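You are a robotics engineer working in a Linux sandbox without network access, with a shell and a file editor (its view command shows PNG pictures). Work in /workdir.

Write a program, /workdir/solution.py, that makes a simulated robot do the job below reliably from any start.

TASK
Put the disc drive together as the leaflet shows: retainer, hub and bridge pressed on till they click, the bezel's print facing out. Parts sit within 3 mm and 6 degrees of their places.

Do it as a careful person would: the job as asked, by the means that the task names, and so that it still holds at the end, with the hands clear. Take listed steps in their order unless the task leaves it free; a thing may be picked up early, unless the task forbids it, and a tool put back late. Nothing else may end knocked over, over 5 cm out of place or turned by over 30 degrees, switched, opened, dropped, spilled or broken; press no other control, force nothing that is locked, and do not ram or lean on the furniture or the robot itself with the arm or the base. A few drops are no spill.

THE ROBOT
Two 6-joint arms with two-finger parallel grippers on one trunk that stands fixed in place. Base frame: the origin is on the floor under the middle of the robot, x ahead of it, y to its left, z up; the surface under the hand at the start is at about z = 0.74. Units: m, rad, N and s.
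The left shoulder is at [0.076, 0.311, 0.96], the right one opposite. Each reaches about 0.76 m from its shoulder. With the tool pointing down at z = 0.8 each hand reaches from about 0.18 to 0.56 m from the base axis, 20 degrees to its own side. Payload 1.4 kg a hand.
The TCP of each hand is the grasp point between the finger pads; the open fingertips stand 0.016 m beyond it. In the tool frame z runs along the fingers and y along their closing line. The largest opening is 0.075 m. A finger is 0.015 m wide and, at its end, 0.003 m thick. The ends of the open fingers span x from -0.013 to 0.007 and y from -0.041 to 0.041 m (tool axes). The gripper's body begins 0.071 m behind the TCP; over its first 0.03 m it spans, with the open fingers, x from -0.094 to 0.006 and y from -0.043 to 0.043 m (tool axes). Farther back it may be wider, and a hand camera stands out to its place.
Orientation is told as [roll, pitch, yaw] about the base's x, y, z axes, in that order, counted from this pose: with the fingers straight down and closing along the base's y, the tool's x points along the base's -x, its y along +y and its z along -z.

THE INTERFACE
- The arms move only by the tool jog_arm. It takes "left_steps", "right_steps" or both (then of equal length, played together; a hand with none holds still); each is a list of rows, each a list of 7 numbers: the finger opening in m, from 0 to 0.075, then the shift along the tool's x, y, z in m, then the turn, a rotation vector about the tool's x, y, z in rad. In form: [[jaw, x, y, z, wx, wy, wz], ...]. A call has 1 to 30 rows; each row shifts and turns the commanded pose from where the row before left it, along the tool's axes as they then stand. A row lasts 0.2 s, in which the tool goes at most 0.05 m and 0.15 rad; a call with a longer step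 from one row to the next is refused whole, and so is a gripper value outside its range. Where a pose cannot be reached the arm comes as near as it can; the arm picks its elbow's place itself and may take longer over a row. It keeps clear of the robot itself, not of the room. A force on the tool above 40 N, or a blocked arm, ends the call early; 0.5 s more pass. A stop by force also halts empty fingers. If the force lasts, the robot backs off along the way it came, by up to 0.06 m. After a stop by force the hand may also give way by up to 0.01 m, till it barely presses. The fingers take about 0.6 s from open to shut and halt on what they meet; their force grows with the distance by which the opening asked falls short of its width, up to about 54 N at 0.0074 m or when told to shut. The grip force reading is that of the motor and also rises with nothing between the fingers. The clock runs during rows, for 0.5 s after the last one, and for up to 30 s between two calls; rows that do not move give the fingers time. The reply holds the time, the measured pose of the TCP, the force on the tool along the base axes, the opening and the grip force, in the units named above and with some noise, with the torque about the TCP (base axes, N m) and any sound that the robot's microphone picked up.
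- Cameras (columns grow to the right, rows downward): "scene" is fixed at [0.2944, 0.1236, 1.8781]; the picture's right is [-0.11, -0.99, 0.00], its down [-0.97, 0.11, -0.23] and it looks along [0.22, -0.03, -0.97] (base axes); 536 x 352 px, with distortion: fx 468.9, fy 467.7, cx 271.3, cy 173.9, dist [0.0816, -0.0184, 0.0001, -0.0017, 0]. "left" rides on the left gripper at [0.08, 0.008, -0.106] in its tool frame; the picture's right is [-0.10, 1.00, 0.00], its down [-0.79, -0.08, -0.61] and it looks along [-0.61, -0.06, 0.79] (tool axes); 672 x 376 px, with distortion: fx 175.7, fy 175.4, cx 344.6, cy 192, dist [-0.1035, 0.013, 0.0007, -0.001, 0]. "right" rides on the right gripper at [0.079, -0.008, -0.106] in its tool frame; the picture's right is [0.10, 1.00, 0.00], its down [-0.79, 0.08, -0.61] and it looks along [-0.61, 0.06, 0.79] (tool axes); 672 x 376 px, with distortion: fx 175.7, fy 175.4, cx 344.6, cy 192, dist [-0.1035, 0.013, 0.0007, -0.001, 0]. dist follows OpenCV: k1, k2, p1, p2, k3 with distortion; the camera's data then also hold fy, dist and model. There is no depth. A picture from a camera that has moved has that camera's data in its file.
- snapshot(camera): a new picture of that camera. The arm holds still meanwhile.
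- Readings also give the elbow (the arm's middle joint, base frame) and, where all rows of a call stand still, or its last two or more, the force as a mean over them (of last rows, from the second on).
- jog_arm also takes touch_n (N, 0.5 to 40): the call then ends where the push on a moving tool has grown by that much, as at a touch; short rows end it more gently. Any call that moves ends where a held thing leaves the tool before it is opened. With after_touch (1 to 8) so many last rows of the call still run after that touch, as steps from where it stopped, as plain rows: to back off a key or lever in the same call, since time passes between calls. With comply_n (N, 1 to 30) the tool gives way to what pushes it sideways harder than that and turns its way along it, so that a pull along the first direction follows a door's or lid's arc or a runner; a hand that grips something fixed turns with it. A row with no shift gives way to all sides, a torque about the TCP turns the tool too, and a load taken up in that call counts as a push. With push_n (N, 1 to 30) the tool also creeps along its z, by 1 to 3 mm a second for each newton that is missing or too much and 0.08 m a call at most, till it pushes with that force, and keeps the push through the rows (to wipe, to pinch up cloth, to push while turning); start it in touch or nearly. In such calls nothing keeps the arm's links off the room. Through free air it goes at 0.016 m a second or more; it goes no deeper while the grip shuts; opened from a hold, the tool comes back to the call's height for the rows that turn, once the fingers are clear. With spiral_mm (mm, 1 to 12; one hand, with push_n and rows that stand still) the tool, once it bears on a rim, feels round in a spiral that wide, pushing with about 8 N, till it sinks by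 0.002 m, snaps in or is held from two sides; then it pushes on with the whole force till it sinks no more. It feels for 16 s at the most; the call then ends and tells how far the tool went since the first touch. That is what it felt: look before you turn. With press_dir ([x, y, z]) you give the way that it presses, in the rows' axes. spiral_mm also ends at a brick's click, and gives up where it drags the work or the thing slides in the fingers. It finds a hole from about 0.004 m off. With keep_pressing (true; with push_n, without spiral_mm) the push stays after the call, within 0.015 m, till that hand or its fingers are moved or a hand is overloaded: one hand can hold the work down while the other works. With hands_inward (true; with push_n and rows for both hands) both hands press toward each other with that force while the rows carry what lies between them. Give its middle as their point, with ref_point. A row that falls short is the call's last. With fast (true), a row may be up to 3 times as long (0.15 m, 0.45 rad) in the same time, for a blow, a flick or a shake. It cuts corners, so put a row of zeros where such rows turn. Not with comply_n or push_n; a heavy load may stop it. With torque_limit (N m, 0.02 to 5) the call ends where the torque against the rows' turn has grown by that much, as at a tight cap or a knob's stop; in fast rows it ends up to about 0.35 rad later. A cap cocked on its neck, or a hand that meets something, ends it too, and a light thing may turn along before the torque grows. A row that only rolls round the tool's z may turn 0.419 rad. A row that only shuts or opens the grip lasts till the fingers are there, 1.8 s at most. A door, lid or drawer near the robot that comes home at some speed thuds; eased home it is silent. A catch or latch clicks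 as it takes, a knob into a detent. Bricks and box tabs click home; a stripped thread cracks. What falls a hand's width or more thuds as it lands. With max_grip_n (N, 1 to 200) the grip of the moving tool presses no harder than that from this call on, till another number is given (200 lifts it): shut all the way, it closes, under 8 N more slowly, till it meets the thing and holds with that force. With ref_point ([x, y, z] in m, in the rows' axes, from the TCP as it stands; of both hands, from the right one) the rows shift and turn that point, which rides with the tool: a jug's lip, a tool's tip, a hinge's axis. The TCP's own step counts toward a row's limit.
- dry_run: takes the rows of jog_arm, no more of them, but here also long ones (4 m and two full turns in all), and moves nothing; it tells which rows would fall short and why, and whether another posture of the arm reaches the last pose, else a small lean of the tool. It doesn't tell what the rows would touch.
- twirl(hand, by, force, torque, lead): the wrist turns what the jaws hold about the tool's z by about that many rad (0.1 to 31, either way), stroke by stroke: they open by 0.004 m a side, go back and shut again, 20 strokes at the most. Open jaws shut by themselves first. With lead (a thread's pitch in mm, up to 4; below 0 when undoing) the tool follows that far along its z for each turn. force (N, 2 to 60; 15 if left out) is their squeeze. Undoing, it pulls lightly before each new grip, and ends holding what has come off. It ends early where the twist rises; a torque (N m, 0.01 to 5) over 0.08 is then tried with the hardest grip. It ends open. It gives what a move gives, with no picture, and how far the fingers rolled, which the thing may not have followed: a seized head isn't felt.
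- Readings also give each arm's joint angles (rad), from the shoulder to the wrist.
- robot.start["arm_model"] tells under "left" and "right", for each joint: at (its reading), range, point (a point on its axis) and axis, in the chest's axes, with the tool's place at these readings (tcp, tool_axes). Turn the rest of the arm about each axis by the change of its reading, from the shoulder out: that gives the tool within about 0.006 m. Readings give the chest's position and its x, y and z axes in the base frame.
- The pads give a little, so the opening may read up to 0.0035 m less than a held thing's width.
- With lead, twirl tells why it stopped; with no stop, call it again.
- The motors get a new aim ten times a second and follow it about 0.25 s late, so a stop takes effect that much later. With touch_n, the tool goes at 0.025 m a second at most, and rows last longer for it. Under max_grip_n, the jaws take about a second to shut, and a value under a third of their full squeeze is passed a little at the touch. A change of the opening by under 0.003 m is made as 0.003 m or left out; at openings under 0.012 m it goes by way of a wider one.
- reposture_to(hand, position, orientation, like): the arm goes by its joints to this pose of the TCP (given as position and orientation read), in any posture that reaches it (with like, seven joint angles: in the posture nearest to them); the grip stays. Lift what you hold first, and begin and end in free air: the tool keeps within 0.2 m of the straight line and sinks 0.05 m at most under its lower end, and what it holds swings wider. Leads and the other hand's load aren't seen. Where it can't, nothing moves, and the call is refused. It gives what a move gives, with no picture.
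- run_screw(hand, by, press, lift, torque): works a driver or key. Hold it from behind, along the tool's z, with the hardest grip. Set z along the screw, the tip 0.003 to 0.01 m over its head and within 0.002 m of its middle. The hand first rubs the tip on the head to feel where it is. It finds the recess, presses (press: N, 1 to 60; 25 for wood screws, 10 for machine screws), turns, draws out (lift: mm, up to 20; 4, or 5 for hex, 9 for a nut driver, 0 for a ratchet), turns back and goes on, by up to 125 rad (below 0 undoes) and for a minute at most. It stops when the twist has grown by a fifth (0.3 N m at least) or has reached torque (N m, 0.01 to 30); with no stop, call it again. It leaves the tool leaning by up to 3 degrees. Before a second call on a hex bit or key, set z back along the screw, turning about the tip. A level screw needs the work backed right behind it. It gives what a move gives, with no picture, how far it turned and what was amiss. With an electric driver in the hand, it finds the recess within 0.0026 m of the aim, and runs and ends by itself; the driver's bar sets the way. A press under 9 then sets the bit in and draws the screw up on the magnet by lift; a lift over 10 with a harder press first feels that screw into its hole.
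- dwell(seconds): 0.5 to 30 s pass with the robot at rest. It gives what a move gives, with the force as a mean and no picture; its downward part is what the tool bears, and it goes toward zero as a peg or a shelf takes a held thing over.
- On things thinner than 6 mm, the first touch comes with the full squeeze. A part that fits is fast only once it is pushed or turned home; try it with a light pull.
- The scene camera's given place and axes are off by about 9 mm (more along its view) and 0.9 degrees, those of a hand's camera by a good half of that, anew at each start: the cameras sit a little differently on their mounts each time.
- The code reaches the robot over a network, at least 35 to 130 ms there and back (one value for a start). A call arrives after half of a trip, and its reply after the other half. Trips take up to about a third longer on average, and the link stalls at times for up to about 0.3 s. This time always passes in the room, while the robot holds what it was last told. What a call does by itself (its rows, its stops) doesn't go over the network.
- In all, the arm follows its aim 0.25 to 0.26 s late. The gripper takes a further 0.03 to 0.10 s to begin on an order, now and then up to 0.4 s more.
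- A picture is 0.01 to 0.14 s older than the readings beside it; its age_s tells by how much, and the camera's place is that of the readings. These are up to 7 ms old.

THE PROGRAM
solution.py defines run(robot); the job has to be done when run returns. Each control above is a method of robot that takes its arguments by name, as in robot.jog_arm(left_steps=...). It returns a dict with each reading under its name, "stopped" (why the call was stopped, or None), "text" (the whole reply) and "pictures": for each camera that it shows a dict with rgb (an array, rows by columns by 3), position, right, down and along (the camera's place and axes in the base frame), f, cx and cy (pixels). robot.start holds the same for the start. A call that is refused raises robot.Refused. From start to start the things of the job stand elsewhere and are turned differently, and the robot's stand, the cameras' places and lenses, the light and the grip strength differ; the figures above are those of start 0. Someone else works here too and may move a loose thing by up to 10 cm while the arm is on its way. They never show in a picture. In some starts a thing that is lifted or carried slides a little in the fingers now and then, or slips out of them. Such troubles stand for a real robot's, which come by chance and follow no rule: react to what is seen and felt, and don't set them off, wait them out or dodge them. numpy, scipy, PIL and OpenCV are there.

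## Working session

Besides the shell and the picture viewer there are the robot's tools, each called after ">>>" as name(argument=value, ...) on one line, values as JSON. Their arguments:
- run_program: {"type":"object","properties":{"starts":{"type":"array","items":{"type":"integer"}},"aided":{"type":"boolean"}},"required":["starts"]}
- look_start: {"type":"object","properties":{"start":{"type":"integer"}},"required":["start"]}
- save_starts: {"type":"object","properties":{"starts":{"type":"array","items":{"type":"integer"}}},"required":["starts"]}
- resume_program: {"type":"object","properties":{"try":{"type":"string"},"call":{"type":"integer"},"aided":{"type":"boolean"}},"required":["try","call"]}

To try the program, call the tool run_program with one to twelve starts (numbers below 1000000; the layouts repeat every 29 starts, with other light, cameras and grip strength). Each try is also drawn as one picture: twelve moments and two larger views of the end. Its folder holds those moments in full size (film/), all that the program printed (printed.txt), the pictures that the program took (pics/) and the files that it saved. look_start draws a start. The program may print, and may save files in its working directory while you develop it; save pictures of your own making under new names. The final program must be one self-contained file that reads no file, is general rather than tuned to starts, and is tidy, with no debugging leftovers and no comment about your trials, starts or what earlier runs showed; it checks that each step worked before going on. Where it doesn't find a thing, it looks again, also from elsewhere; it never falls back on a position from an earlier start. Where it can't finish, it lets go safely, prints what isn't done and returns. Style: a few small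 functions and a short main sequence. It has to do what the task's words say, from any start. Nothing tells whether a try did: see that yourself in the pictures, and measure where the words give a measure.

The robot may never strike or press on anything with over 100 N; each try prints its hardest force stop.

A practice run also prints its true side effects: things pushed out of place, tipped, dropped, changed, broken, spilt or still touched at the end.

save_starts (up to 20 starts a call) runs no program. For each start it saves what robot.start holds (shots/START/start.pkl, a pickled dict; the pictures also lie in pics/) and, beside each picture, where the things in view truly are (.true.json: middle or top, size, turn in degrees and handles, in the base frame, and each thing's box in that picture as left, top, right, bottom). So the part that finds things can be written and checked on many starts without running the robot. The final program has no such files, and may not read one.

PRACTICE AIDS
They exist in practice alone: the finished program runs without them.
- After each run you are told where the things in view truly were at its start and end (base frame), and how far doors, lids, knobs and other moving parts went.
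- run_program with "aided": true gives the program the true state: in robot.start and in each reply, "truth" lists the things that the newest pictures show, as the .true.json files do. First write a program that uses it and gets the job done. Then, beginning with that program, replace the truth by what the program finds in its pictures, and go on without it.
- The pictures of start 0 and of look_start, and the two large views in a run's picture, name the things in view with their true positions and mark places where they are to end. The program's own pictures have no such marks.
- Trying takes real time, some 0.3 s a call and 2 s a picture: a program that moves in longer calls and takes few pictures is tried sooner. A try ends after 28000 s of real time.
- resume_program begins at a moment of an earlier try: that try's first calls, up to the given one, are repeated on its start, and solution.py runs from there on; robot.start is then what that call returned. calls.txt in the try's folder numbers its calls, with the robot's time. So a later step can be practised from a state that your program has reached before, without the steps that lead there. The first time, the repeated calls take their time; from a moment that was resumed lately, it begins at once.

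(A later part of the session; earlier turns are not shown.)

```bash
cd /workdir && cat src/a_geo.py src/b_vis.py
```

```text
"""Assemble the disc drive with two arms, guided by the hand cameras."""
import contextlib
import functools
import itertools
import re
from dataclasses import dataclass

import cv2
import numpy as np
from scipy.spatial import ConvexHull
from scipy.spatial.transform import Rotation

MM = 1e-3
TABLE = 0.7405
norm = np.linalg.norm


# ---------------------------------------------------------------- poses (4 x 4 matrices)

def turn(v):
    return cv2.Rodrigues(np.array(v, float))[0]


def pose(p=(0, 0, 0), R=None):
    T = np.eye(4)
    T[:3, 3] = p
    if R is not None:
        T[:3, :3] = R
    return T


def inv(T):
    return pose(-T[:3, :3].T @ T[:3, 3], T[:3, :3].T)


def apply(T, points):
    return np.asarray(points, float) @ T[:3, :3].T + T[:3, 3]


def unit(v):
    return v / (norm(v, axis=-1, keepdims=True) + 1e-12)


def step(x):
    return pose(x[:3], turn(x[3:]))


def unstep(T):
    return np.r_[T[:3, 3], Rotation.from_matrix(T[:3, :3]).as_rotvec()]


def flat(x, y, z, yaw=0.0):
    return pose((x, y, z), turn((0, 0, yaw)))


def up(height):
    return pose((0, 0, height))


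def yaw_of(T):
    return np.arctan2(T[1, 0], T[0, 0])


def tilt_of(T):
    return np.arccos(np.clip(T[2, 2], -1, 1))


def wrap(angle):
    return (angle + np.pi) % (2 * np.pi) - np.pi


def adjoint(T):
    """Turns a small step in the axes of T into one in the outer axes."""
    A = np.zeros((6, 6))
    A[:3, :3] = A[3:, 3:] = T[:3, :3]
    A[:3, 3:] = np.cross(T[:3, 3], T[:3, :3].T).T
    return A


def spread(xy, z, tilt, yaw):
    return np.diag([xy * MM, xy * MM, z * MM, tilt, tilt, yaw])
# ---------------------------------------------------------------- fitting solid models to pictures

class Shape:
    """A union of coloured convex solids (corners in mm) with sample points on their edges and faces."""

    def __init__(self, *solids):
        self.solids, self.hulls, edges, faces = [], [], [], []
        for corners, colour in solids:
            v = np.array(corners, float) * MM
            hull, middle = ConvexHull(v), v.mean(0)
            planes = np.unique(hull.equations.round(7), axis=0)
            self.solids.append((planes, middle, norm(v - middle, axis=1).max(), np.array(colour) / 255))
            self.hulls.append(v)
            faces.extend(v[hull.simplices])
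            for f, g in ((f, g) for f, near in enumerate(hull.neighbors) for g in near if f < g):
                n1, n2 = hull.equations[[f, g], :3]
                if n1 @ n2 < 0.9999:
                    a, b = v[np.intersect1d(hull.simplices[f], hull.simplices[g])]
                    n = int(np.ceil(norm(b - a) / (2 * MM)))
                    edges += [(a + (b - a) * (t + 0.5) / n, (b - a) / n, n1, n2) for t in range(n)]
        self.points, self.along, self.n1, self.n2 = np.array(edges).transpose(1, 0, 2)
        self.corners, faces, rng = np.vstack(self.hulls), np.array(faces), np.random.default_rng(0)
        area = norm(np.cross(faces[:, 1] - faces[:, 0], faces[:, 2] - faces[:, 0]), axis=1)
        self.skin = np.einsum('nk,nkj->nj', rng.dirichlet(np.ones(3), 4000), rng.choice(faces, 4000, p=area / area.sum()))

    def cast(self, eye, rays, depth, colour):
        for planes, middle, radius, paint in self.solids:
            to = middle - eye
            t = rays @ to
            i = np.flatnonzero((to @ to - t * t < radius ** 2) & (t - radius < depth))
            if len(i):
                slope = rays[i] @ planes[:, :3].T + 1e-12
                t = -(planes[:, :3] @ eye + planes[:, 3]) / slope
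                enter = np.where(slope < 0, t, -1)
                face, near = enter.argmax(1), enter.max(1)
                hit = (near > 0) & (near < np.where(slope > 0, t, 9).min(1)) & (near < depth[i])
                depth[i[hit]] = near[hit]
                colour[i[hit]] = paint * (0.5 + 0.5 * np.maximum(planes[face[hit], 2:3], 0))


def cast(scene, rays):
    """Depth and colour (nan for none) that rays meet in a list of (shape, pose in the camera)."""
    depth, colour = np.full(len(rays), 9.0), np.full((len(rays), 3), np.nan)
    for shape, T in scene:
        shape.cast(inv(T)[:3, 3], rays @ T[:3, :3], depth, colour)
    return depth, colour


def likeness(seen, colour, hue=0.2):
    d = np.nan_to_num(np.log((seen + 0.1) / (colour + 0.1)))
    return np.exp(-0.5 * ((d.mean(-1) / 0.6) ** 2 + d.var(-1) / hue ** 2))


class View:
    """One picture. The poses that its methods take are in the camera's axes."""

    def __init__(self, picture, gain=1.0):
        self.rgb = picture['rgb']
        self.img = cv2.GaussianBlur(np.float32(self.rgb * gain / 255), (0, 0), 0.5)
        self.focal = np.array([picture['f'], picture['fy']])
        self.centre = np.array([picture['cx'], picture['cy']])
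        self.dist = picture['dist']
        self.pose, self.hand = np.eye(4), []

    def pixels(self, Q):
        z = np.maximum(Q[..., 2], 1e-3)
        x, y = Q[..., 0] / z, Q[..., 1] / z
        r = np.minimum(x * x + y * y, 20)
        k1, k2, p1, p2 = self.dist[:4]
        g = 1 + k1 * r + k2 * r * r
        return np.stack([x * g + 2 * p1 * x * y + p2 * (r + 2 * x * x),
                         y * g + 2 * p2 * x * y + p1 * (r + 2 * y * y)], -1) * self.focal + self.centre

    def sees(self, Q, margin=2):
        uv = self.pixels(Q)
        inside = ((uv > margin) & (uv < np.array(self.rgb.shape[1::-1]) - 1 - margin)).all(-1)
        return inside & (Q[..., 2] > 0.25 * norm(Q, axis=-1))

    def sample(self, uv):
        return cv2.remap(self.img, uv.astype(np.float32), None, cv2.INTER_CUBIC, borderMode=cv2.BORDER_REPLICATE)

    def colours(self, Q, others):
        """The picture's colours at an array of points, and whether each is in sight."""
        sight = self.sees(Q)
        sight[sight] = cast(others, unit(Q[sight]))[0] > norm(Q[sight], axis=1) - 0.3 * MM
        return np.maximum(self.sample(self.pixels(Q)), 0), sight

    def among(self, things):
        """The hand and some things of the base frame, in the camera's axes."""
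        return self.hand + [(shape, inv(self.pose) @ T) for shape, T in things]

    def outline(self, shape, T, others):
        """The visible edge points: place, pixel, normal, length and the colours on either side."""
        look = shape.points - inv(T)[:3, 3]
        a, b = (look * shape.n1).sum(1) < 0, (look * shape.n2).sum(1) < 0
        i = np.flatnonzero((a != b) | (a & ((shape.n1 * shape.n2).sum(1) < 0.75)))
        i = i[self.sees(apply(T, shape.points[i]))]
        Q, t = apply(T, shape.points[i]), shape.along[i] @ T[:3, :3].T
        uv, d = self.pixels(Q), self.pixels(Q + t / 2) - self.pixels(Q - t / 2)
        n, aside = unit(d[:, ::-1] * [1, -1]), unit(np.cross(Q, t)) * 1e-4
        aside *= (0.7 / (((self.pixels(Q + aside) - uv) * n).sum(1) + 1e-9))[:, None]
        depth, colour = cast([(shape, T), *others], unit(np.r_[Q, Q - aside, Q + aside]))
        _, lo, hi = colour.reshape(3, -1, 3)
        ok = (depth[:len(Q)] > norm(Q, axis=1) - 0.3 * MM) & ~(norm(hi - lo, axis=1) < 0.08)
        ok &= np.isfinite(lo[:, 0]) | np.isfinite(hi[:, 0])
        return [v[ok] for v in (shape.points[i], uv, n, np.minimum(norm(d, axis=1), 3), lo, hi)]

    def edges_near(self, uv, n, lo, hi, reach):
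        """Offsets and strengths of the picture's edges along each normal."""
        at = uv[:, None] + np.arange(-reach - 2.5, reach + 2.6, 0.5)[:, None] * n[:, None]
        along = n[:, None, ::-1] * [0.7, -0.7]
        seen = np.maximum(self.sample(at + along) + self.sample(at - along), 0) / 2
        lo, hi = lo[:, None], hi[:, None]
        slope = (seen[:, 6:-4] - seen[:, 4:-6]) / np.sqrt(cv2.blur(seen.mean(2), (41, 1))[:, 5:-5, None] + 0.03)
        before, after = np.where(np.isnan(lo), seen[:, :-10], lo), np.where(np.isnan(hi), seen[:, 10:], hi)
        sure = np.isfinite(hi + lo)[..., 0] | (norm(after - before, axis=2) > 0.35)
        hue = unit(after + 0.03) - unit(before + 0.03)
        g = np.where(sure, (slope * unit(after - before)).sum(2), norm(slope, axis=2))
        g = np.where(norm(hue, axis=2) > 0.3, np.minimum(norm(slope, axis=2), 4 * (slope * unit(hue)).sum(2)), g)
        g = np.maximum(g, 0)
        like = 0.3 + 0.7 * likeness(seen[:, 3:-9], lo) * likeness(seen[:, 9:-3], hi)
        a, b, c = g[:, :-2], g[:, 1:-1], g[:, 2:]
        offset = np.arange(0.5 - reach, reach - 0.4, 0.5) + np.clip((c - a) / np.maximum(2 * b - a - c, 1e-6), -1, 1) / 4
        return offset, ((b > a) & (b >= c)) * like * b * b / (b * b + 0.05 ** 2)

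    def fit(self, shape, T0, B, others, reach, x):
        """Pose, quality (0 to 1) and covariance of a shape near T0; B is its spread in its own axes."""
        for R in (reach, max(3, reach // 3), 3, 3)[reach <= 3:]:
            T = T0 @ step(B @ x)
            P, uv, n, w, lo, hi = self.outline(shape, T, others)
            if len(P) < 8:
                return T0, 0.0, B @ B.T
            offset, strength = self.edges_near(uv, n, lo, hi, R)
            g = np.stack([((self.pixels(apply(T, P + 1e-5 * e)) - uv) * n).sum(1) * 1e5 for e in np.eye(3)], 1)
            J, rows = np.c_[g, np.cross(P, g)] @ B, np.arange(len(P))
            dx = best_shift(J, strength, w, x, R) if R > 3 else 0 * x
            for sigma in (1.3, 1, 0.8, 0.6, 0.6):
                like = strength * np.exp(-0.5 * ((offset - (J @ dx)[:, None]) / sigma) ** 2)
                best = rows, like.argmax(1)
                W = w * like[best] / (like.sum(1) + 0.15) * strength[best]
                H = J.T @ (J * W[:, None]) + np.eye(len(x))
                dx = np.linalg.solve(H, J.T @ (W * offset[best]) - x)
            x = x + dx
        self.marks = dict(uv=uv + n * (J @ dx)[:, None], l=like[best])  # DEV
        return T0 @ step(B @ x), np.average(like[best], weights=w * rarity(n, w)), B @ np.linalg.solve(H, B.T)


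def rarity(normals, lengths):
    """Weights that let the short ends of a long part count as well."""
    scatter = normals.T @ (normals * lengths[:, None]) / lengths.sum() + 0.05 * np.eye(2)
    return (normals @ np.linalg.inv(scatter) * normals).sum(1)


def best_shift(J, strength, w, x, reach):
    """Random search, coarse to fine, for the step that lays most edge points on edges."""
    rng = np.random.default_rng(0)
    some = rng.permutation(len(J))[:400]
    J, rows, dx = J[some], np.arange(len(some)), 0 * x
    C = np.linalg.inv(np.eye(len(x)) + J.T @ J / len(J) / (reach / 2.5) ** 2)
    for blur in np.geomspace(reach / 5, 0.7, 4):
        table = cv2.GaussianBlur(strength[some], (0, 1), 2 * blur, borderType=cv2.BORDER_CONSTANT) * 5 * blur
        table = np.minimum(table, 1) * w[some, None] / w[some].sum()
        table[:, [0, -1]] = 0
        X = np.vstack([dx, dx + rng.standard_normal((1200, len(x))) @ np.linalg.cholesky(C).T])
        column = np.clip((2 * (X @ J.T + reach) - 0.5).astype(int), 0, table.shape[1] - 1)
        best = X[np.argsort(0.003 * ((x + X) ** 2).sum(1) - table[rows, column].sum(1))[:30]]
        dx = best[:3].mean(0) if blur > 0.8 else best[0]
        C = (best - dx).T @ (best - dx) / 30 + 0.05 * C
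    return dx


def locate(view, shape, guess, B, others=(), tries=1, good=0.55):
    """Fit a shape near a guess; all poses are in the base frame here."""
    T0, others = inv(view.pose) @ guess, view.among(others)
    P = shape.points[::7]
    P = P[view.sees(apply(T0, P), -30)]
    if len(P) == 0:
        return guess, 0.0, B @ B.T
    moves = [view.pixels(apply(T0 @ step(b), P)) - view.pixels(apply(T0, P)) for b in B.T]
    reach = int(np.clip(2 * np.median(np.sqrt(np.square(moves).sum((0, 2)))), 3, 28))
    rng, best = np.random.default_rng(1), None
    for attempt in range(tries):
        found = view.fit(shape, T0, B, others, reach, rng.standard_normal(B.shape[1]) * (attempt > 0))
        if best is None or found[1] > best[1]:
            best = found
            marks = getattr(view, 'marks', None)  # DEV
        if best[1] > good:
            break
    view.__dict__.setdefault('shown', []).append(marks)  # DEV
    return view.pose @ best[0], best[1], best[2]


def resemblance(view, shape, T, things):
    """How well the picture has a shape's colours at a pose, and how well it shows that pose."""
    scene = view.among([(shape, T), *things])
    Q = apply(inv(view.pose) @ T, shape.skin)
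    seen, sight = view.colours(Q[None], scene)
    if sight.mean() < 0.08:
        return 0.0, 0.0
    rays = unit(Q[sight[0]])
    aside = unit(np.cross(rays, np.random.default_rng(0).standard_normal(rays.shape))) * 1.3 / view.focal[0]
    paint, left, right = (cast(scene, unit(rays + k * aside))[1] for k in (0, -1, 1))
    inner = 1 - np.tanh(np.nan_to_num(norm(unit(left) - unit(right), axis=1), nan=1) * 3)
    like = np.average(likeness(seen[sight], paint, 0.12), weights=inner)
    return like, np.sqrt(sight.mean()) * (0.3 / max(norm(Q.mean(0)), 0.22)) ** 2


def examine(view, shape, guess, B, others, tries=1):
    """Fit a shape near a guess, and score the fit by its edges and its colours."""
    T, quality, _ = locate(view, shape, guess, B, others, tries)
    return T, quality * resemblance(view, shape, T, others)[0]


def on_hole(view, T, height):
    """Shift a pose sideways so that the hole in the part's top lies on the dark spot in the picture."""
    if not height:
        return T
    y, x = np.mgrid[-30:31, -30:31] / 5
    seen = view.sample(view.pixels(apply(inv(view.pose) @ T, np.dstack([x, y, 0 * x + height]) * MM))).sum(2)
    r = np.hypot(x, y)[10:-10, 10:-10]
    spot, ring = np.clip(2.4 - r, 0, 1), (r > 2.4) & (r < 4)
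    darkness = cv2.matchTemplate(seen, np.float32(spot / spot.sum() - ring / ring.sum()), cv2.TM_CCORR)
    at = np.array(cv2.minMaxLoc(darkness)[2]) / 5 - 2
    return T @ pose((*at * MM, 0)) if norm(at) < 1.9 else T
```

```bash
cd /workdir && cat src/c_models.py src/c_parts.py src/d_arm.py
```

```text
# ---------------------------------------------------------------- models of the parts and the gripper (mm)

BLACK, DARK, HOLE, ANY = (55, 52, 54), (45, 45, 45), (20, 20, 20), (np.nan,) * 3
STEEL, TIN, BRASS, MOTOR = (110, 110, 110), (125, 126, 128), (170, 145, 75), (130, 127, 108)
WHITE, GREY, SLATE = (195, 195, 193), (120, 124, 132), (78, 80, 84)
ORANGE, BLUE, RED, YELLOW = (178, 103, 45), (48, 100, 165), (168, 58, 52), (187, 156, 56)


def box(x0, x1, y0, y1, z0, z1, colour):
    return list(itertools.product((x0, x1), (y0, y1), (z0, z1))), colour


def lathe(x, y, rings, colour):
    angles = np.linspace(0, 2 * np.pi, 12 if rings[0][0] < 4 else 28, endpoint=False)
    return [(x + r * np.cos(a), y + r * np.sin(a), z) for a in angles for r, z in rings], colour


def drum(x, y, z0, z1, r, colour):
    return lathe(x, y, [(r, z0), (r, z1)], colour)


def spot(x, y, z, r, colour):
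    return drum(x, y, z - 0.5, z + 0.05, r, colour)


def pin(x, y, z0, z1):
    return lathe(x, y, [(1.5, z0), (1.5, z1 - 1.2), (0.6, z1)], STEEL)


def frame_shape():
    solids = [box(-74.5, 74.5, -106.6, 106.6, 0, 3.8, BLACK), box(-74.5, 74.5, 103.3, 106.6, 3.8, 21, BLACK),
              drum(-58.4, -56, 3.8, 10.2, 4.5, BRASS), box(43, 62.7, -70.8, -41, 3.8, 5, (45, 85, 50)),
              box(49.6, 56.8, -62.5, -49.2, 5, 9.7, WHITE)]
    for k in (-1, 1):
        solids += [box(71 * k, 74.5 * k, -106.6, 106.6, 3.8, 21, BLACK),
                   box(62 * k, 74.5 * k, -7.8, 19.4, 3.8, 45.8, BLACK),
                   box(58 * k, 71 * k, -106.6, -102.6, 3.8, 21, BLACK),
                   box(58 * k, 71 * k, -91.1, -87.1, 3.8, 21, BLACK),
                   pin(68 * k, 6, 45.8, 54), pin(40 * k, -10, 3.8, 22), pin(40 * k, 80, 3.8, 22)]
    for x, boss, tip in ((-36, 5, 20), (-10, 9.8, 25), (19, 14.5, 36)):
        solids += [drum(x, -56, 3.8, boss, 5, BLACK), pin(x, -56, boss, tip)]
    return Shape(*solids)


def deck_shape():
    solids = [box(-50, 50, -55, 55, 0, 2.6, TIN), drum(0, -29, 2.6, 14, 12, MOTOR), pin(0, -29, 14, 22),
              box(-15.5, 15.5, 2, 33.5, 2.6, 16.4, SLATE), box(-8, 8, 9.3, 25.3, 16.4, 17.4, BLACK),
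              spot(0, 17.3, 17.4, 3, BLUE), box(-8, 8, 33.5, 51, 2.6, 2.9, (170, 105, 45)),
              ([(35 + x, z, 7 + y) for x, y, z in drum(0, 0, 5, 27, 5, None)[0]], MOTOR)]
    for k in (-1, 1):
        solids += [spot(40 * k, y, 2.6, 2.8, ANY) for y in (-45, 45)]
        solids += [box(16.9 * k, 22.1 * k, y - 2.6, y + 2.6, 2.6, 10, (35, 35, 35)) for y in (-8.9, 50.2)]
    return Shape(*solids)


def gear_shape(radius, colour):
    return Shape(drum(0, 0, 0, 4, radius, colour), drum(0, 0, 4, 14, 7.2, colour), spot(0, 0, 14, 2.2, HOLE))


def damper_shape(colour):
    return Shape(lathe(0, 0, [(6, 0), (7, 1.2), (7, 9.5), (6, 10.7)], colour), spot(0, 0, 10.7, 2.2, HOLE))


@functools.cache
def gripper_shape(opening, mirror):
    """The fingers and their rail in the tool's axes."""
    half, solids = opening / MM / 2, []
    for k in (-1, 1):
        root = (5.02, -94, 3.91, 23.98, -68.01) if k == mirror else (5.75, -94, 3.91, 25.27, -61.13)
        cuts = [(5.32, -6.86, 0.17, 2.92, 15.5), (4.31, -24.29, 0.12, 7.6, -8.08),
                (6.03, -67.14, 3.85, 23.39, -50.97), root]
        rings = [[(x - 0.49 * k * mirror, k * (y + half), z + 0.61 * k * mirror) for x in (x0, x1) for y in (y0, y1)]
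                 for x0, x1, y0, y1, z in cuts]
        solids += [(a + b, DARK) for a, b in zip(rings, rings[1:])]
    return Shape(*solids, box(-27, 5, mirror * (half - 35), mirror * (half + 5), -68, -63.2, DARK),
                 box(-21.7, 4.3, mirror * (half - 35), mirror * (half - 5), -79, -68, DARK),
                 box(-14.9, -2.9, -mirror * 37.9, mirror * 42, -80.7, -69.7, DARK))


@functools.cache
def hand_points(opening, mirror):
    """Points that have to stay in free air: on the hand and on its camera's line of sight."""
    fingers, sight = gripper_shape(opening, mirror), np.linspace((14, 0, -4), (75, 0, -95), 12) * MM
    ends = fingers.points[fingers.points[:, 2] > -0.04]
    return np.vstack([np.unique(fingers.corners, axis=0), ends[::3], fingers.points[::25], PALM.points[::12],
                      CAMERA.points[::6], sight])


FRAME, DECK = frame_shape(), deck_shape()
RETAINER = Shape(lathe(0, 0, [(6.3, 0), (7, 10), (6, 11)], RED))
HUB = Shape(drum(0, 0, 0, 9, 14, (68, 68, 68)), lathe(0, 0, [(7.5, 9), (5, 13)], BRASS))
CLAMP = Shape(drum(0, 0, 8, 16.5, 15.8, WHITE), drum(0, 0, 0, 8, 9, (120, 120, 115)), spot(0, 0, 16.5, 9, ANY))
BRIDGE = Shape(box(-75, 75, -19, 19, 0, 7.5, SLATE), spot(0, 0, 7.5, 11, ANY),
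               spot(-68, 0, 7.5, 2.3, HOLE), spot(68, 0, 7.5, 2.3, HOLE))
BEZEL = Shape((box(-70, 70, -5, 5, 1.5, 26.5, ANY)[0] + box(-70, 70, -4.2, 4.2, 0, 28, ANY)[0], (160, 163, 163)),
              box(41, 55, -5.1, -4, 8.5, 13.5, (80, 150, 230)))
PALM = Shape(box(-85, -16, -46, 46, -100, -73, DARK), box(-16, -8, -46, 46, -100, -86, DARK),
             drum(-44, 0, -170, -93, 31, DARK))
CAMERA = Shape(box(64, 100, -22, 22, -130, -92, DARK), box(-15, 64, -10, 10, -135, -105, DARK))
ROUND, ACROSS, ALONG = np.arange(24) * np.pi / 12, (0, np.pi), (np.pi / 2, -np.pi / 2)


@dataclass
class Hold:
    point: tuple                 # where the fingertips go (mm)
    width: float                 # what lies between them (mm)
    yaws: tuple = tuple(ROUND)
    rests: bool = True           # whether the fingertips rest on something there
    leans: tuple = (0,)          # how far the closing line may slope
    gape: float = 16             # how much wider the fingers open (mm)


@dataclass(eq=False)
class Part:
    name: str
    shape: Shape
    seat: tuple                  # its place in the frame (mm)
    depth: float                 # how far it slides down there (mm)
    holds: list                  # the first is the one for seating it
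    turns: int = 0               # in how many yaws it fits; 0 for a round part
    clicks: bool = False
    hole: float = 0              # the height of the dark hole in its top (mm)
    pose: np.ndarray = None      # where it was last seen
    gripped: np.ndarray = None   # its pose in the tool's axes as it was felt
    in_hand: np.ndarray = None   # its pose in the tool's axes while it is held
    in_frame: np.ndarray = None  # its pose in the frame's axes once it is mounted

    @property
    def radius(self):
        return norm(self.shape.corners[:, :2], axis=1).max()

    def spread(self, xy, z, tilt, yaw):
        return spread(xy, z, tilt, yaw if self.turns else 1e-4)


def frame_part():
    return Part('frame', FRAME, (0, 0, 0), 0, [Hold((x, 6, 27), 12.5, ALONG, False) for x in (-68.3, 68.3)]
                + [Hold((x, 6, 25), 27, ACROSS, False) for x in (-68.3, 68.3)], 1)


def leaflet():
    """The parts in the order of the leaflet's steps."""
    small, pinion = [Hold((0, 0, 0), 14)], [Hold((0, 0, 4), 14)]
    deck = [Hold((0, 17.7, 2.6), 30, ACROSS), Hold((0, -29, 2.6), 24)]
    bridge = [Hold((x, 0, 0), 38, ACROSS) for x in (0, -45, 45)] + [Hold((x, 0, 0), 65, ALONG) for x in (-43, 43)]
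    bezel = [Hold((x, 0, 0), 10, ACROSS, leans=np.arange(-8, 9) / 10, gape=40) for x in (0, -45, 45)]
    blue, orange = damper_shape(BLUE), damper_shape(ORANGE)
    return [Part('blue damper', blue, (-40, 80, 4), 18, small, hole=10.7),
            Part('blue damper', blue, (40, 80, 4), 18, small, hole=10.7),
            Part('orange damper', orange, (-40, -10, 4), 18, small, hole=10.7),
            Part('orange damper', orange, (40, -10, 4), 18, small, hole=10.7),
            Part('white gear', gear_shape(17, WHITE), (-36, -56, 5), 15, pinion, hole=14),
            Part('yellow gear', gear_shape(19, YELLOW), (-10, -56, 10), 15, pinion, hole=14),
            Part('grey gear', gear_shape(22, GREY), (19, -56, 15), 21, pinion, hole=14),
            Part('retainer', RETAINER, (19, -56, 29), 7, small, clicks=True),
            Part('deck', DECK, (0, 35, 15), 7, deck, 1),
            Part('hub', HUB, (0, 6, 29), 8, [Hold((0, 0, 0), 28)], clicks=True),
            Part('bridge', BRIDGE, (0, 6, 46), 8, bridge, 2, clicks=True),
            Part('clamp', CLAMP, (0, 6, 46), 8, [Hold((0, 0, 9), 32, rests=False)]),
            Part('bezel', BEZEL, (0, -97, 4), 17, bezel, 1)]
# ---------------------------------------------------------------- one arm

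JOINTS = [0, 1, 3, 4, 5, 6]
SHOULDER, ELBOW, WRIST = 1, 2, 3
DOWN = np.diag([-1.0, 1, -1])
TIP = np.array([-0.5, 0, 15.5]) * MM
WIDE = 0.075
STIFFNESS = np.array([80, 80, 80, 10, 10, 10])
LEAST_STEP = np.array([5, 7, 12, 0.8, 0.8, 1.5]) * 1e-3
# Why joints rest off their aim: friction, friction for each metre of lever, the same two for sag, an offset of the tool
DRAG = np.array([[10, 11, 16, 17, 15, 15], [0, 42, 13, 23, 0, 0], [0, 4, 0, -4, 0, 0], [0, -20, 0, 0, 0, 0], [0] * 6]) * 1e-3
DRAG_DOUBT, DRAG_DRIFT = np.repeat([[2, 0, 4, 0, 2], [0.3, 0, 0.4, 0, 0.2]], 6, axis=1) * 1e-3


class Trouble(Exception):
    """A step did not work out."""


class Arm:
    """Kinematics and joint moves. self.error holds the joint offsets and the shift of the arm's foot."""

    def __init__(self, robot, side, start):
        model, chest = start['arm_model'][side], np.array(start['chest position'])
        self.robot, self.side, self.mirror = robot, side, 1 if side == 'left' else -1
        self.zero, self.limits = np.array(model['at'])[JOINTS], np.array(model['range'])[JOINTS] + [0.05, -0.05]
        self.limits[ELBOW, 0] = 0.45
        self.pivots, self.axes = np.array(model['point'])[JOINTS] + chest, unit(np.array(model['axis'])[JOINTS])
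        self.home = pose(model['tcp'] + chest, Rotation.from_matrix(np.transpose(model['tool_axes'])).as_matrix())
        square = np.array([0, 0, 1, 1, 1, 0]) * np.pi / 2
        self.home, self.axes, self.pivots = self.chain(square)
        self.zero, self.error, self.slack, self.held = square, np.zeros(12), np.eye(4), None
        self.drag, self.drag_cov = DRAG.ravel(), np.diag(DRAG_DOUBT ** 2)
        self.read(start)
        self.aim, self.jaw, self.clicks, self.gain = self.q, WIDE, 0, 1.0
        self.usual = self.inverse(pose((0.4, 0.15 * self.mirror, 0.85), DOWN))

    def read(self, reply):
        self.q = np.array(reply[self.side + '_joint angles'])[JOINTS]
        self.width = reply[self.side + '_grip_width']
        self.force = np.array(reply[self.side + '_wrist_force'])  # DEV

    def listen(self, reply):
        self.clicks += len(re.findall('snap\\b|click', reply['text']))
        if re.findall('heard', reply['text']): log('  HEARD', reply['text'][:30].split(), traceback.extract_stack()[-2].name)  # DEV
        return reply

    def chain(self, q):
        T, axes, pivots = np.eye(4), [], []
        for axis, pivot, angle in zip(self.axes, self.pivots, q - self.zero):
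            axes.append(T[:3, :3] @ axis)
            pivots.append(apply(T, pivot))
            R = turn(axis * angle)
            T = T @ pose(pivot - R @ pivot, R)
        return T @ self.home, np.array(axes), np.array(pivots)

    def forward(self, q):
        return self.chain(q)[0]

    def jacobian(self, q):
        """How the fingertips shift and turn with each joint."""
        T, axes, pivots = self.chain(q)
        return np.c_[np.cross(axes, apply(T, TIP) - pivots), axes].T

    def inverse(self, goals):
        """Joint angles for one pose or many; out of reach, the elbow comes out stretched beyond its limit."""
        wrist = np.r_[self.pivots[5, :2], self.pivots[4, 2]]
        motion = goals @ inv(self.home)
        x, y, z = (motion[..., :3, :] @ np.r_[wrist, 1] - self.pivots[0]).T
        swing = np.arctan2(y, x)
        level = (motion[..., 0, :3] + 1j * motion[..., 1, :3]).T * np.exp(-1j * swing)
        pitch, sway = np.arctan2(level[2].real, motion[..., 2, 2]), -np.arcsin(np.clip(level[2].imag, -1, 1))
        foot, upper, fore, hand = np.diff([*self.pivots[:4], wrist], axis=0) @ [1, 0, 1j]
        span = np.hypot(x, y) + 1j * z - foot - hand * np.exp(-1j * pitch)
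        bend = (abs(span) ** 2 - abs(upper) ** 2 - abs(fore) ** 2) / (2 * abs(upper * fore))
        elbow = np.angle(fore / upper) + np.arccos(np.clip(bend, -1, 1))
        shoulder = np.angle((upper + fore * np.exp(-1j * elbow)) / span)
        turns = [swing, shoulder, elbow, pitch - shoulder - elbow, sway, np.arctan2(level[0].imag, level[1].imag)]
        return self.zero + np.sign(self.axes.sum(1)) * np.transpose(turns)

    def footing(self, error):
        drift = self.forward(self.usual)[:3, 3] - self.forward(self.usual + error[:6])[:3, 3]
        return pose(self.pivots[0] + drift) @ step(error[6:]) @ pose(-self.pivots[0])

    def true_pose(self, q, error):
        return self.footing(error) @ self.forward(q + error[:6])

    @property
    def tool(self):
        """Where the tool truly is; self.slack is what the latest picture added to the readings."""
        return self.true_pose(self.q, self.error) @ self.slack

    def solve(self, goals):
        """The joint readings at which the tool truly is at a pose, or at each of many."""
        return self.inverse(inv(self.footing(self.error)) @ goals @ inv(self.slack)) - self.error[:6]

    def margin(self, q):
        """How far the joints stay from their limits."""
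        return np.minimum(q - self.limits[:, 0], self.limits[:, 1] - q).min(-1)

    def rows(self, aims):
        poses = [self.forward(q) for q in (self.aim, *aims)]
        return {self.side + '_steps': [[float(self.jaw), *unstep(inv(A) @ B).tolist()] for A, B in zip(poses, poses[1:])]}

    def allows(self, aims):
        """Whether the robot's own body leaves room for these joint aims."""
        return 'fall short' not in self.listen(self.robot.dry_run(**self.rows(aims)))['text']

    def play(self, aims, **options):
        """Send joint aims, one a row."""
        path = [self.aim]
        for q in np.clip(aims, *(self.limits + [-0.045, 0.045]).T):
            way = unstep(inv(self.forward(path[-1])) @ self.forward(q))
            path += list(np.linspace(path[-1], q, int(max(norm(way[:3]) / 0.046, norm(way[3:]) / 0.142)) + 2)[1:])
        for first in range(1, len(path), 30):
            part = path[first:first + 30]
            if not self.allows(part):
                raise Trouble('the arm would meet the robot')
            reply = self.listen(self.robot.jog_arm(**self.rows(part), **options))
            self.read(reply)
            self.aim = self.q if reply['stopped'] else part[-1]
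            heard(self, reply, part)  # DEV
            if reply['stopped']:
                raise Trouble(reply['stopped'])

    def drag_terms(self, q, signs):
        J = self.jacobian(q)
        return np.hstack([np.diag(v * k) for v in (signs, np.ones(6)) for k in (1, -J[2])] + [np.linalg.inv(J)])

    def aim_for(self, q, signs):
        """The aim that brings the joints to q when they turn in these directions; with zeros, they are unstrained."""
        return q + self.drag_terms(q, np.array(signs)) @ self.drag

    def learn_drag(self, aim, signs):
        H = self.drag_terms(self.q, signs)[signs != 0]
        miss = (aim - self.q)[signs != 0] - H @ self.drag
        S = H @ self.drag_cov @ H.T + (H[:, 24:27] @ H[:, 24:27].T * 0.6 + 7 * np.eye(len(H))) * 1e-6
        K = self.drag_cov @ H.T @ np.linalg.inv(S * max(1, miss @ np.linalg.solve(S, miss) / (2 * len(H) + 1)))
        self.drag = self.drag + K @ miss
        self.drag_cov = self.drag_cov - K @ H @ self.drag_cov + np.diag(DRAG_DRIFT ** 2)

    def follow(self, path):
        """Go along joint positions in free air. The last row takes the strain off, so that nothing creeps on."""
        ways = np.diff([self.q, *path], axis=0).round(6)
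        aims = [self.aim_for(q, np.sign(way)) for q, way in zip(path, ways)]
        self.play(np.where(ways.any(0), aims + aims[-1:] * 2 + [self.aim_for(path[-1], np.zeros(6))], self.ease()))
        self.learn_drag(aims[-1], np.sign(ways[-1]) * (ways[-1] * np.sign(ways.sum(0)) > LEAST_STEP / 4))
        log('   moved', len(path), ways.sum(0) * 1e3, 'left', (path[-1] - self.q) * 1e3, self.jacobian(self.q)[:3] @ (path[-1] - self.q) * 1e3)  # DEV

    def ease(self):
        """The present aim, less any strain."""
        slack = self.aim_for(self.q, np.zeros(6))
        return np.where(abs(self.aim - slack) < 0.008, self.aim, slack)

    def share(self, way, still):
        """The same motion of the fingertips, as nearly as it goes with some joints left still."""
        J = self.jacobian(self.q + way / 2) * np.array([1, 1, 0.05 if still[SHOULDER] else 1, 0.02, 0.02, 0.1])[:, None]
        return np.linalg.lstsq(J * ~still, J @ way, rcond=1e-9)[0] * ~still

    def glide(self, *goals, pace=0.012):
        """Go along straight lines through poses nearby."""
        poses = [self.tool]
        for goal in goals:
            way = unstep(inv(poses[-1]) @ goal)
            n = int(max(norm(way[:3]) / pace, norm(way[3:]) / 0.1)) + 1
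            poses += [poses[-1] @ step(way * (i + 1) / n) for i in range(n)]
        path = self.solve(poses[1:])
        if self.margin(path[-1]) < -0.02:
            raise Trouble('out of reach')
        still = abs(path - self.q).max(0) < LEAST_STEP
        self.follow([self.q + self.share(q - self.q, still) for q in path])

    def travel(self, goal):
        """Go by the joints to a pose, the fingertips never below the straight line."""
        end = self.solve(goal)
        if self.margin(end) < -0.02:
            raise Trouble('out of reach')
        speed = self.jacobian((self.q + end) / 2) @ (end - self.q)
        n = int(max(norm(speed[:3]) / 0.035, norm(speed[3:]) / 0.13)) + 1
        height = lambda q: apply(self.forward(q), TIP)[2]
        path = []
        for t in np.r_[np.arange(0.5, n), n] / n:
            q = self.q + t * (end - self.q)
            sag = (1 - t) * height(self.q) + t * height(end) - height(q)
            q[SHOULDER] += max(sag, 0) / min(self.jacobian(q)[2, SHOULDER], -0.1)
            path.append(q)
        self.follow(path)

    def grip(self, jaw, strained=False, **options):
        self.jaw = min(jaw, WIDE)
        for _ in range(2):
            with contextlib.suppress(Trouble):
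                return self.play([self.aim if strained else self.ease()] * (3 if jaw else 8), **options)
```

```bash
cd /workdir && cat src/e_table.py src/f_cell.py src/g_plan.py src/h_move.py
```

```text
# ---------------------------------------------------------------- maps of the table

GRAIN = 2 * MM
CELLS = np.dstack([*np.mgrid[0.15:0.87:GRAIN, -0.56:0.56:GRAIN], np.full((360, 560), TABLE)])
LEVELS = np.r_[4:60:4, 120] * MM
BARE, MAT = np.full(3, 0.6), np.array([0.25, 0.37, 0.31])


def cell_of(points):
    index = np.clip((points[..., :2] - CELLS[0, 0, :2]) / GRAIN + 0.5, 0, np.subtract(CELLS.shape[:2], 1))
    return np.int32(index[..., 0]), np.int32(index[..., 1])


def disc(radius):
    return cv2.getStructuringElement(cv2.MORPH_ELLIPSE, (2 * round(radius / GRAIN) + 1,) * 2)


def from_above(view, height=0.0, things=()):
    """A picture laid onto a level plane over the table, and how well it shows each cell."""
    Q = apply(inv(view.pose) @ up(height), CELLS)
    seen, sight = view.colours(Q, view.among(things))
    sharpness = (view.pose[2, 3] - TABLE) * 0.09 / norm(Q, axis=2) ** 3
    return seen, cv2.erode(np.uint8(sight), disc(4 * MM)) * np.clip(sharpness - 0.15, 0, 1)


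def white_balance(view):
    seen, weight = from_above(view)
    return BARE / np.median(seen[(weight > 0) & (abs(CELLS[..., :2] - [0.31, 0]) < [0.06, 0.2]).all(2)], axis=0)


def blend(layers, feature, doubt):
    """The weighted mean of a feature of pictures seen from above."""
    total = sum(np.atleast_3d(feature(seen)) * weight[..., None] for seen, weight in layers)
    return np.float32(total / (doubt + sum(weight for _, weight in layers))[..., None])


def patches(mask, least):
    """The outlines of the patches in a map that are larger than some area."""
    mask = cv2.morphologyEx(np.uint8(mask), cv2.MORPH_OPEN, disc(4 * MM))
    outlines = cv2.findContours(mask, cv2.RETR_EXTERNAL, cv2.CHAIN_APPROX_SIMPLE)[0]
    return [outline for outline in outlines if cv2.contourArea(outline) * GRAIN ** 2 > least]


def gap_to(mask):
    return np.minimum(cv2.distanceTransform(np.uint8(mask == 0), cv2.DIST_L2, 5) * GRAIN - GRAIN / 2, 1)


class Table:
    """Where other people's things stand to either side, and where the mat's rim runs."""

    def __init__(self, views=(), things=()):
        self.taken, self.rim = np.zeros((2, *CELLS.shape[:2]), np.uint8)
        if views:
            layers = [from_above(view, 0, things) for view in views]
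            match = lambda seen: np.maximum(likeness(seen, BARE, 0.09), likeness(seen, MAT, 0.09))
            foreign = blend(layers, lambda seen: match(seen) < 0.35, 0.01)[..., 0] > 0.7
            green = blend(layers, lambda seen: likeness(seen, MAT, 0.07) > 0.6, 0.01)[..., 0] > 0.5
            cv2.fillPoly(self.taken, patches(foreign & (CELLS[..., 0] < 0.78), 0.006), 1)
            cv2.polylines(self.rim, [cv2.convexHull(outline) for outline in patches(green, 0.01)], True, 1)
            for side in self.taken[:, 200::-1], self.taken[:, -200:]:
                np.maximum.accumulate(side, axis=1, out=side)

    def sides(self):
        return self.taken | self.taken.any(0)

    def room(self):
        """How far each cell is from where nothing should be put down."""
        beside = ~self.rim.any(0) & (abs(CELLS[..., 1]) > 0.15)
        return np.min([gap_to(self.sides()) - 0.04, 1.5 * gap_to(self.rim), gap_to(beside)], axis=0)


class Relief:
    """The heights of what stands on the table, as distance maps layer by layer."""

    def __init__(self, things, taken=0):
        heights = np.zeros(CELLS.shape[:2], np.float32)
        for hull in sorted((apply(T, hull) for shape, T in things for hull in shape.hulls), key=lambda h: h[:, 2].max()):
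            cv2.fillConvexPoly(heights, cv2.convexHull(np.c_[cell_of(hull)[::-1]]), hull[:, 2].max() - TABLE)
        self.gaps = np.dstack([gap_to((heights > level - 2 * MM) | taken) for level in LEVELS])

    def clearance(self, points):
        above = np.maximum(points[..., 2:] - TABLE - LEVELS, 0)
        return np.hypot(np.maximum(self.gaps[cell_of(points)], 0), above).min(-1)
# ---------------------------------------------------------------- both arms, their cameras and the frame

PLAY = np.array([3, 3, 4, 5, 5, 4]) * 1e-3


class Cell:
    """Keeps the frame's pose and both arms' reading errors in one Kalman filter."""

    def __init__(self, robot, start):
        self.robot = robot
        self.arms = [Arm(robot, side, start) for side in ('left', 'right')]
        sigma = [0.015, 0.02, 0.02, 0.05, 0.04, 0.03] + [0.005] * 3 + [0.008] * 3
        self.cov = np.diag(np.square(sigma * 2 + [0] * 6))
        self.frame, self.parts, self.table = frame_part(), leaflet(), Table()
        self.rng, self.whim = np.random.default_rng(0), 0.0
        for arm in self.arms:
            picture = start['pictures'][arm.side]
            axes = np.transpose([picture[k] for k in ('right', 'down', 'along')])
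            arm.mount = inv(arm.forward(arm.q)) @ pose(picture['position'], Rotation.from_matrix(axes).as_matrix())
            view = View(picture)
            view.pose = arm.mount
            T, quality, _ = locate(view, gripper_shape(arm.width, arm.mirror), np.eye(4),
                                   adjoint(arm.mount) @ spread(3, 6, 0.0055, 0.0055), tries=12, good=0.6)
            arm.mount = inv(T) @ arm.mount
            log('mount', arm.side, quality, unstep(T) * 1e3)  # DEV

    def scene(self, but=None):
        """Shape and pose of everything that is known."""
        for arm in self.arms:
            if arm.held:
                arm.held.pose = arm.tool @ arm.held.in_hand
        for part in self.parts:
            if part.in_frame is not None:
                part.pose = self.frame.pose @ part.in_frame
        return [(p.shape, p.pose) for p in [self.frame, *self.parts] if p is not but and p.pose is not None]

    def unmounted(self):
        return [part for part in self.parts if part.in_frame is None]

    def loose(self):
        return [part for part in self.unmounted() if part.pose is not None]

    def relief(self, but=None):
        return Relief(self.scene(but), self.table.taken)

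    def jostle(self):
        """The frame may have been pushed a little."""
        self.cov[24:, 24:] += spread(1.5, 0.05, 0.0005, 0.012) ** 2

    def frame_moved(self, by):
        self.frame.pose = flat(*self.frame.pose[:2, 3], TABLE, yaw_of(self.frame.pose))
        self.cov[24:] = self.cov[:, 24:] = 0
        self.cov[24:, 24:] = spread(by, 0.5, 0.004, by / 150) ** 2

    def look(self, arm, track=False):
        reply = arm.listen(self.robot.snapshot(camera=arm.side))
        view = View(reply['pictures'][arm.side], arm.gain)
        view.truth = reply.get('truth')  # DEV
        view.arm, view.q, arm.slack = arm, arm.q, np.eye(4)
        view.hand = [(shape, inv(arm.mount)) for shape in (gripper_shape(arm.width, arm.mirror), PALM)]
        view.pose = arm.tool @ arm.mount
        view.quality = track and self.track(view)
        arm.slack = inv(arm.tool) @ view.pose @ inv(arm.mount)
        record(self, arm, view)  # DEV
        return view

    def track(self, view, guess=None):
        """Fit the frame in a picture and learn from it."""
        arm = view.arm
        own = slice(0, 12) if arm is self.arms[0] else slice(12, 24)
        view.pose = arm.true_pose(view.q, arm.error) @ arm.mount
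        seen = lambda error: inv(arm.true_pose(view.q, error) @ arm.mount) @ self.frame.pose
        expect = inv(seen(arm.error))
        H = np.c_[np.zeros((6, 24)), np.eye(6)]
        H[:, own] = np.transpose([unstep(expect @ seen(arm.error + 1e-5 * e)) * 1e5 for e in np.eye(12)])
        loose = H[:, own][:, :6] * PLAY
        S = H @ self.cov @ H.T + loose @ loose.T + spread(0.5, 0.5, 0.002, 0.002) ** 2
        guess, others, fits = self.frame.pose if guess is None else guess, self.scene(but=self.frame), []
        for width in (1.5, 5):
            if not fits or fits[0][1] < 0.45:
                fits.append(locate(view, FRAME, guess, np.linalg.cholesky(S) * width, others, tries=3))
        T, quality, cov = fits[-1] if fits[-1][1] > fits[0][1] + 0.08 else fits[0]
        if quality < (0.3 if arm.held else 0.42):
            return 0
        miss, in_camera = unstep(inv(self.frame.pose) @ T), inv(view.pose) @ T
        S = S + 4 * cov
        odd = miss @ np.linalg.solve(S, miss)
        K = self.cov @ H.T @ np.linalg.inv(S * max(1, odd / 15))
        change, self.cov = K @ miss, self.cov - K @ H @ self.cov
        for i, each in enumerate(self.arms):
            each.error = each.error + change[12 * i:12 * i + 12]
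        self.frame.pose = self.frame.pose @ step(change[24:])
        view.pose = self.frame.pose @ inv(in_camera)
        view.odd = odd  # DEV
        return quality
# ---------------------------------------------------------------- choosing grasps and places

PITCHES = -np.arange(19) / 20
BENCH = flat(0.345, 0, TABLE, -np.pi / 2)  # here both hands reach the frame with their fingers upright


@dataclass(eq=False)
class Grasp:
    arm: Arm
    hold: Hold
    tool: np.ndarray  # the tool's pose in the part's axes
    opening: float
    lean: float
    cost: float


def hold_pose(hold, yaw, pitch, lean=0):
    """Tool pose and opening with the lowest corner of the fingertips at the hold's height and the pads around it."""
    x = (8 * min(1, -pitch / 0.5) - 1.5) * MM
    tool = up((5.3 * MM - x) * np.sin(-pitch)) @ pose(R=turn((0, pitch, 0)) @ DOWN) @ pose((-x, 0, -TIP[2]))
    opening = min((hold.width + hold.gape) * MM, WIDE)
    slope = pose((0, 9 * MM * np.sin(lean), (opening / 2 + 3 * MM) * abs(np.sin(lean))), turn((lean, 0, 0)))
    return flat(*np.array(hold.point) * MM, yaw) @ slope @ tool, opening


def strain(arm, tools):
    """How awkward each tool pose is: near the joints' limits, the trunk or the table."""
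    q = arm.solve(tools)
    margin = np.minimum(arm.margin(q), arm.margin(arm.solve(up(0.03) @ tools)))
    camera, rail = (tools @ [0.085, 0, -0.112, 1]).T, (tools @ [-0.08, 0, -0.085, 1]).T
    excess = [0.15 - margin, (1.2 - q[:, ELBOW]) / 2, 6 * (0.75 - q[:, ELBOW]), q[:, ELBOW] - 2.45,
              10 * (0.21 - np.minimum(camera[0], rail[0])), 10 * (TABLE + 0.035 - camera[2])]
    cost = 4 * np.maximum(excess, 0).sum(0) + 0.15 * abs(q[:, 5])
    return np.where((margin > 0.02) & (camera[2] > TABLE + 0.015), cost, np.inf)


def crowding(relief, arm, tool, opening, floor=0):
    """How near the hand comes to things, leaving out what is well below some floor."""
    points = np.maximum(apply(tool, hand_points(opening, arm.mirror)), (-1, -1, floor))
    near = np.exp(-relief.clearance(points) / 0.004)
    return 3 * near.max() + 30 * near.mean()


def grasps(cell, part, holds, pitches):
    """The ways to take a part, the best first."""
    relief, rim, found = cell.relief(but=part), gap_to(cell.table.rim), []
    for hold, arm in itertools.product(holds, cell.arms):
        ways = np.array(list(itertools.product(hold.yaws, pitches, hold.leans if pitches is PITCHES else [0])))
        tools, openings = zip(*(hold_pose(hold, *way) for way in ways))
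        costs = strain(arm, part.pose @ tools) + 1.5 * norm(ways[:, 1:] * [1, 2], axis=1) + 0.5 * (hold is not holds[0])
        costs += 3 * np.maximum(abs(ways[:, 2]) - 0.6, 0) + cell.whim * (cell.rng.random(len(costs)) + cell.rng.random()) / 2
        for i in np.flatnonzero(np.isfinite(costs)):
            tool = part.pose @ tools[i]
            tips = apply(tool, TIP + np.outer((-0.5, 0.5), (0, openings[i], 0)))
            cost = costs[i] + crowding(relief, arm, tool, openings[i]) + 0.3 * np.exp(-rim[cell_of(tips)] / 0.006).sum()
            found.append(Grasp(arm, hold, tools[i], openings[i], ways[i, 2], cost))
    return sorted(found, key=lambda grasp: grasp.cost)


def seats(part):
    """The poses in the frame's axes in which a part may end."""
    return np.array([flat(*np.array(part.seat) * MM, yaw) for yaw in (ACROSS[:part.turns] or ROUND)])


def seating_costs(relief, frame, part, arm, tool):
    """How awkward each seat is for a hand that holds the part like this."""
    tools = frame @ seats(part) @ tool
    floor, opening = apply(tools[0], TIP)[2] + 12 * MM, (part.holds[0].width + 10) * MM
    tight = np.array([crowding(relief, arm, tool, opening, floor) for tool in tools])
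    return 2 * strain(arm, tools) + 2 * (tight - tight.min())


def plan_seating(cell, part):
    """Cost, grasp and seat of the best way to carry a part straight to its seat with the fingers nearly upright."""
    relief, plans = cell.relief(but=part), [(np.inf, None, None)]
    for pitch in PITCHES[:5]:
        found = grasps(cell, part, part.holds[:1], [pitch])
        for arm in cell.arms:
            for grasp in [g for g in found if g.arm is arm][:2 if part.turns else 1]:
                costs = seating_costs(relief, cell.frame.pose, part, arm, grasp.tool)
                plans.append((grasp.cost + costs.min(), grasp, seats(part)[costs.argmin()]))
    return min(plans, key=lambda plan: plan[0])


def free_places(cell, part):
    """Poses on the table with room around them, and how unhandy each is for seating the part later."""
    draws = cell.rng.uniform([0.26, -0.4, -np.pi], [0.55, 0.4, np.pi], (6000, 3))
    places, relief = np.array([flat(x, y, TABLE, yaw) for x, y, yaw in draws]), Relief([*cell.scene(), (FRAME, BENCH)])
    room = np.minimum(cell.table.room(), relief.gaps[..., 0])
    room = np.array([room[cell_of(apply(place, part.shape.skin[:300]))].min() for place in places])
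    places, room, handy = places[room > 0.008], room[room > 0.008], np.inf
    for arm, yaw in itertools.product(cell.arms, part.holds[0].yaws[::1 if part.turns else 4]):
        tool = hold_pose(part.holds[0], yaw, 0)[0]
        handy = np.minimum(handy, strain(arm, places @ tool) + seating_costs(relief, BENCH, part, arm, tool).min())
    return places, np.minimum(handy, 4 + 10 * abs(places[:, 1, 3])) + 8 * np.exp(-room / 0.01)


def best_place(relief, arm, tool, places, costs):
    """Cost and pose of the best of some places to put a part that is held like this."""
    costs = costs + strain(arm, places @ tool)
    options = [(costs[i] + crowding(relief, arm, places[i] @ tool, 0.05), places[i]) for i in np.argsort(costs)[:12]]
    return min(options, key=lambda option: option[0], default=(np.inf, None))


def plan_shift(cell, part, places, costs):
    """The best grasp for carrying a part to one of the places."""
    found, relief = grasps(cell, part, part.holds, PITCHES), cell.relief(but=part)
    plans = [(g.cost + best_place(relief, g.arm, g.tool, places, costs)[0], g) for g in found[:8] + found[8:240:6]]
    cost, grasp = min(plans, key=lambda plan: plan[0], default=(np.inf, None))
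    if not np.isfinite(cost):
        raise Trouble(f'the {part.name} is out of reach')
    log('SHIFT', part.name, grasp.arm.side, grasp.hold.point, 'tilt', np.pi - tilt_of(grasp.tool), 'lean', grasp.lean, 'cost', grasp.cost, cost - grasp.cost, 'elbow', grasp.arm.solve(part.pose @ grasp.tool)[2], part.pose[:2, 3])  # DEV
    return grasp


def in_the_way(cell, part, grasp):
    """The loose parts that the hand would touch."""
    hand = apply(part.pose @ grasp.tool, hand_points(grasp.opening, grasp.arm.mirror))
    return [other for other in cell.loose()
            if other is not part and Relief([(other.shape, other.pose)]).clearance(hand).min() < 2 * MM]
# ---------------------------------------------------------------- careful moves

SAFE, HIGH = TABLE + 0.08, TABLE + 0.165


def raised(arm, tool, height):
    """A pose above the tool's with the fingertips at that height, drawn back and leant as far as the reach needs."""
    tip = apply(tool, TIP)
    out = unit((tip - arm.pivots[0]) * [1, 1, 0])
    top = np.r_[tip[:2], height]
    ways = sorted(itertools.product(np.arange(0, 0.2, 0.005), np.arange(0, 0.5, 0.05)), key=lambda w: w[0] + 0.3 * w[1])
    for back, lean in ways:
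        T = pose(top - back * out, turn(lean * np.cross(out, (0, 0, 1)))) @ pose(-tip) @ tool
        if arm.margin(arm.solve(T)) > 0.04:
            return T
    raise Trouble('out of reach')


def rise(arm, height=SAFE):
    now = apply(arm.tool, TIP)[2]
    if now < height - 0.01:
        arm.glide(raised(arm, arm.tool, min(now + 0.028, height)), raised(arm, arm.tool, height))


def go_over(cell, arm, tool, height=SAFE):
    """Send the other hand aside and go above a pose, high enough to clear what lies on the way."""
    for other in cell.arms:
        if other is not arm:
            park(other)
    relief, load = cell.relief(but=arm.held), hand_points(0.05, arm.mirror)
    if arm.held:
        load = np.r_[load, apply(arm.held.in_hand, arm.held.shape.points[::5])]
    for level in np.arange(height, max(height, HIGH) + 0.01, 0.02):
        start = raised(arm, arm.tool, max(level, apply(arm.tool, TIP)[2]))
        path = np.linspace(arm.solve(start), arm.solve(raised(arm, tool, level)), 20)
        if min(relief.clearance(apply(arm.true_pose(q, arm.error), load)).min() for q in path) > 0.02:
            break
    rise(arm, level)
    arm.travel(raised(arm, tool, level))


def park(arm):
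    aside = flat(0.26, 0.42 * arm.mirror, HIGH + 0.02, 0.3 * arm.mirror) @ pose(R=DOWN)
    if norm(arm.tool[:3, 3] - aside[:3, 3]) > 0.05:
        rise(arm, HIGH)
        arm.travel(aside)


def line_up(arm, measure, tolerance, span, hover=0.0):
    """Bring the tool to where a turn of the shoulder alone lowers it onto the measured goal; returns how far."""
    for attempt in range(16):
        way = arm.solve(measure()) - arm.q
        J = arm.jacobian(arm.q)
        way = arm.share(way, (abs(way) < 2 * LEAST_STEP) & [True, False, True, False, False, False])
        height, gap = -J[2, SHOULDER] * way[SHOULDER], -J[2] @ way
        way[SHOULDER] = 0
        off = J @ way
        level = abs(height - hover) < max(3 * MM, -J[2, SHOULDER] * LEAST_STEP[SHOULDER])
        log('  line_up', attempt, 'height', height * 1e3, 'off', off * 1e3)  # DEV
        if level and norm(off[:2]) + span * abs(off[5]) < tolerance * (1 + attempt / 8):
            return height
        if gap < hover - 4.5 * MM:
            way, height, level = 0 * way, gap, False
        way[SHOULDER] = 0 if level else (hover - height) / J[2, SHOULDER]
        arm.follow([arm.q + way * (abs(way) >= LEAST_STEP)])
    raise Trouble('the hand does not settle')


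def sink(arm, depth):
    """Lower the tool by the shoulder alone, the wrist ready to give way; returns how far it fell short."""
    start, way = arm.q, np.zeros(6)
    drop = -arm.jacobian(start)[2]
    way[SHOULDER] = depth / drop[SHOULDER]
    signs = [0, 1, 0, -0.4, 0, 0]
    aim = np.where(signs, arm.aim_for(start + way, signs), arm.ease())
    arm.play([aim - way * t for t in (0.75, 0.5, 0.25, 0, 0)])
    short = depth - drop @ (arm.q - start)
    log('  sink', depth * 1e3, 'short', short * 1e3, (arm.q - start) * 1e3)  # DEV
    return short


def touch_down(arm, height):
    """Sink until something bears the hand."""
    for depth in (height + 6 * MM, 8 * MM, 8 * MM):
        if sink(arm, depth) > 4.5 * MM:
            return
    raise Trouble('the hand met nothing')


def slide(arm, goal):
    """Move the fingertips along the table; the shoulder goes first and keeps them down."""
    end = arm.solve(goal)
    signs = np.sign(end - arm.q)
    signs[SHOULDER] = 1.3
    first, aim = arm.ease(), arm.aim_for(end, signs)
    first[SHOULDER] = aim[SHOULDER]
    arm.play([*np.linspace(first, aim, 7), aim])


def press(arm, force):
    """Push straight down with about that force."""
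    way = -force * arm.jacobian(arm.q)[2] / STIFFNESS
    aim = arm.aim_for(arm.q + way, np.sign(way) * [0, 1, 1, 0, 0, 0])
    start = arm.q  # DEV
    with contextlib.suppress(Trouble):
        arm.play([*np.linspace(arm.ease(), aim, 6)[1:], aim, aim])
    log('  press', force, arm.force, arm.jacobian(arm.q) @ (arm.q - start) * 1e3, arm.clicks)  # DEV
    arm.play([(arm.aim + arm.ease()) / 2, arm.ease()])
```

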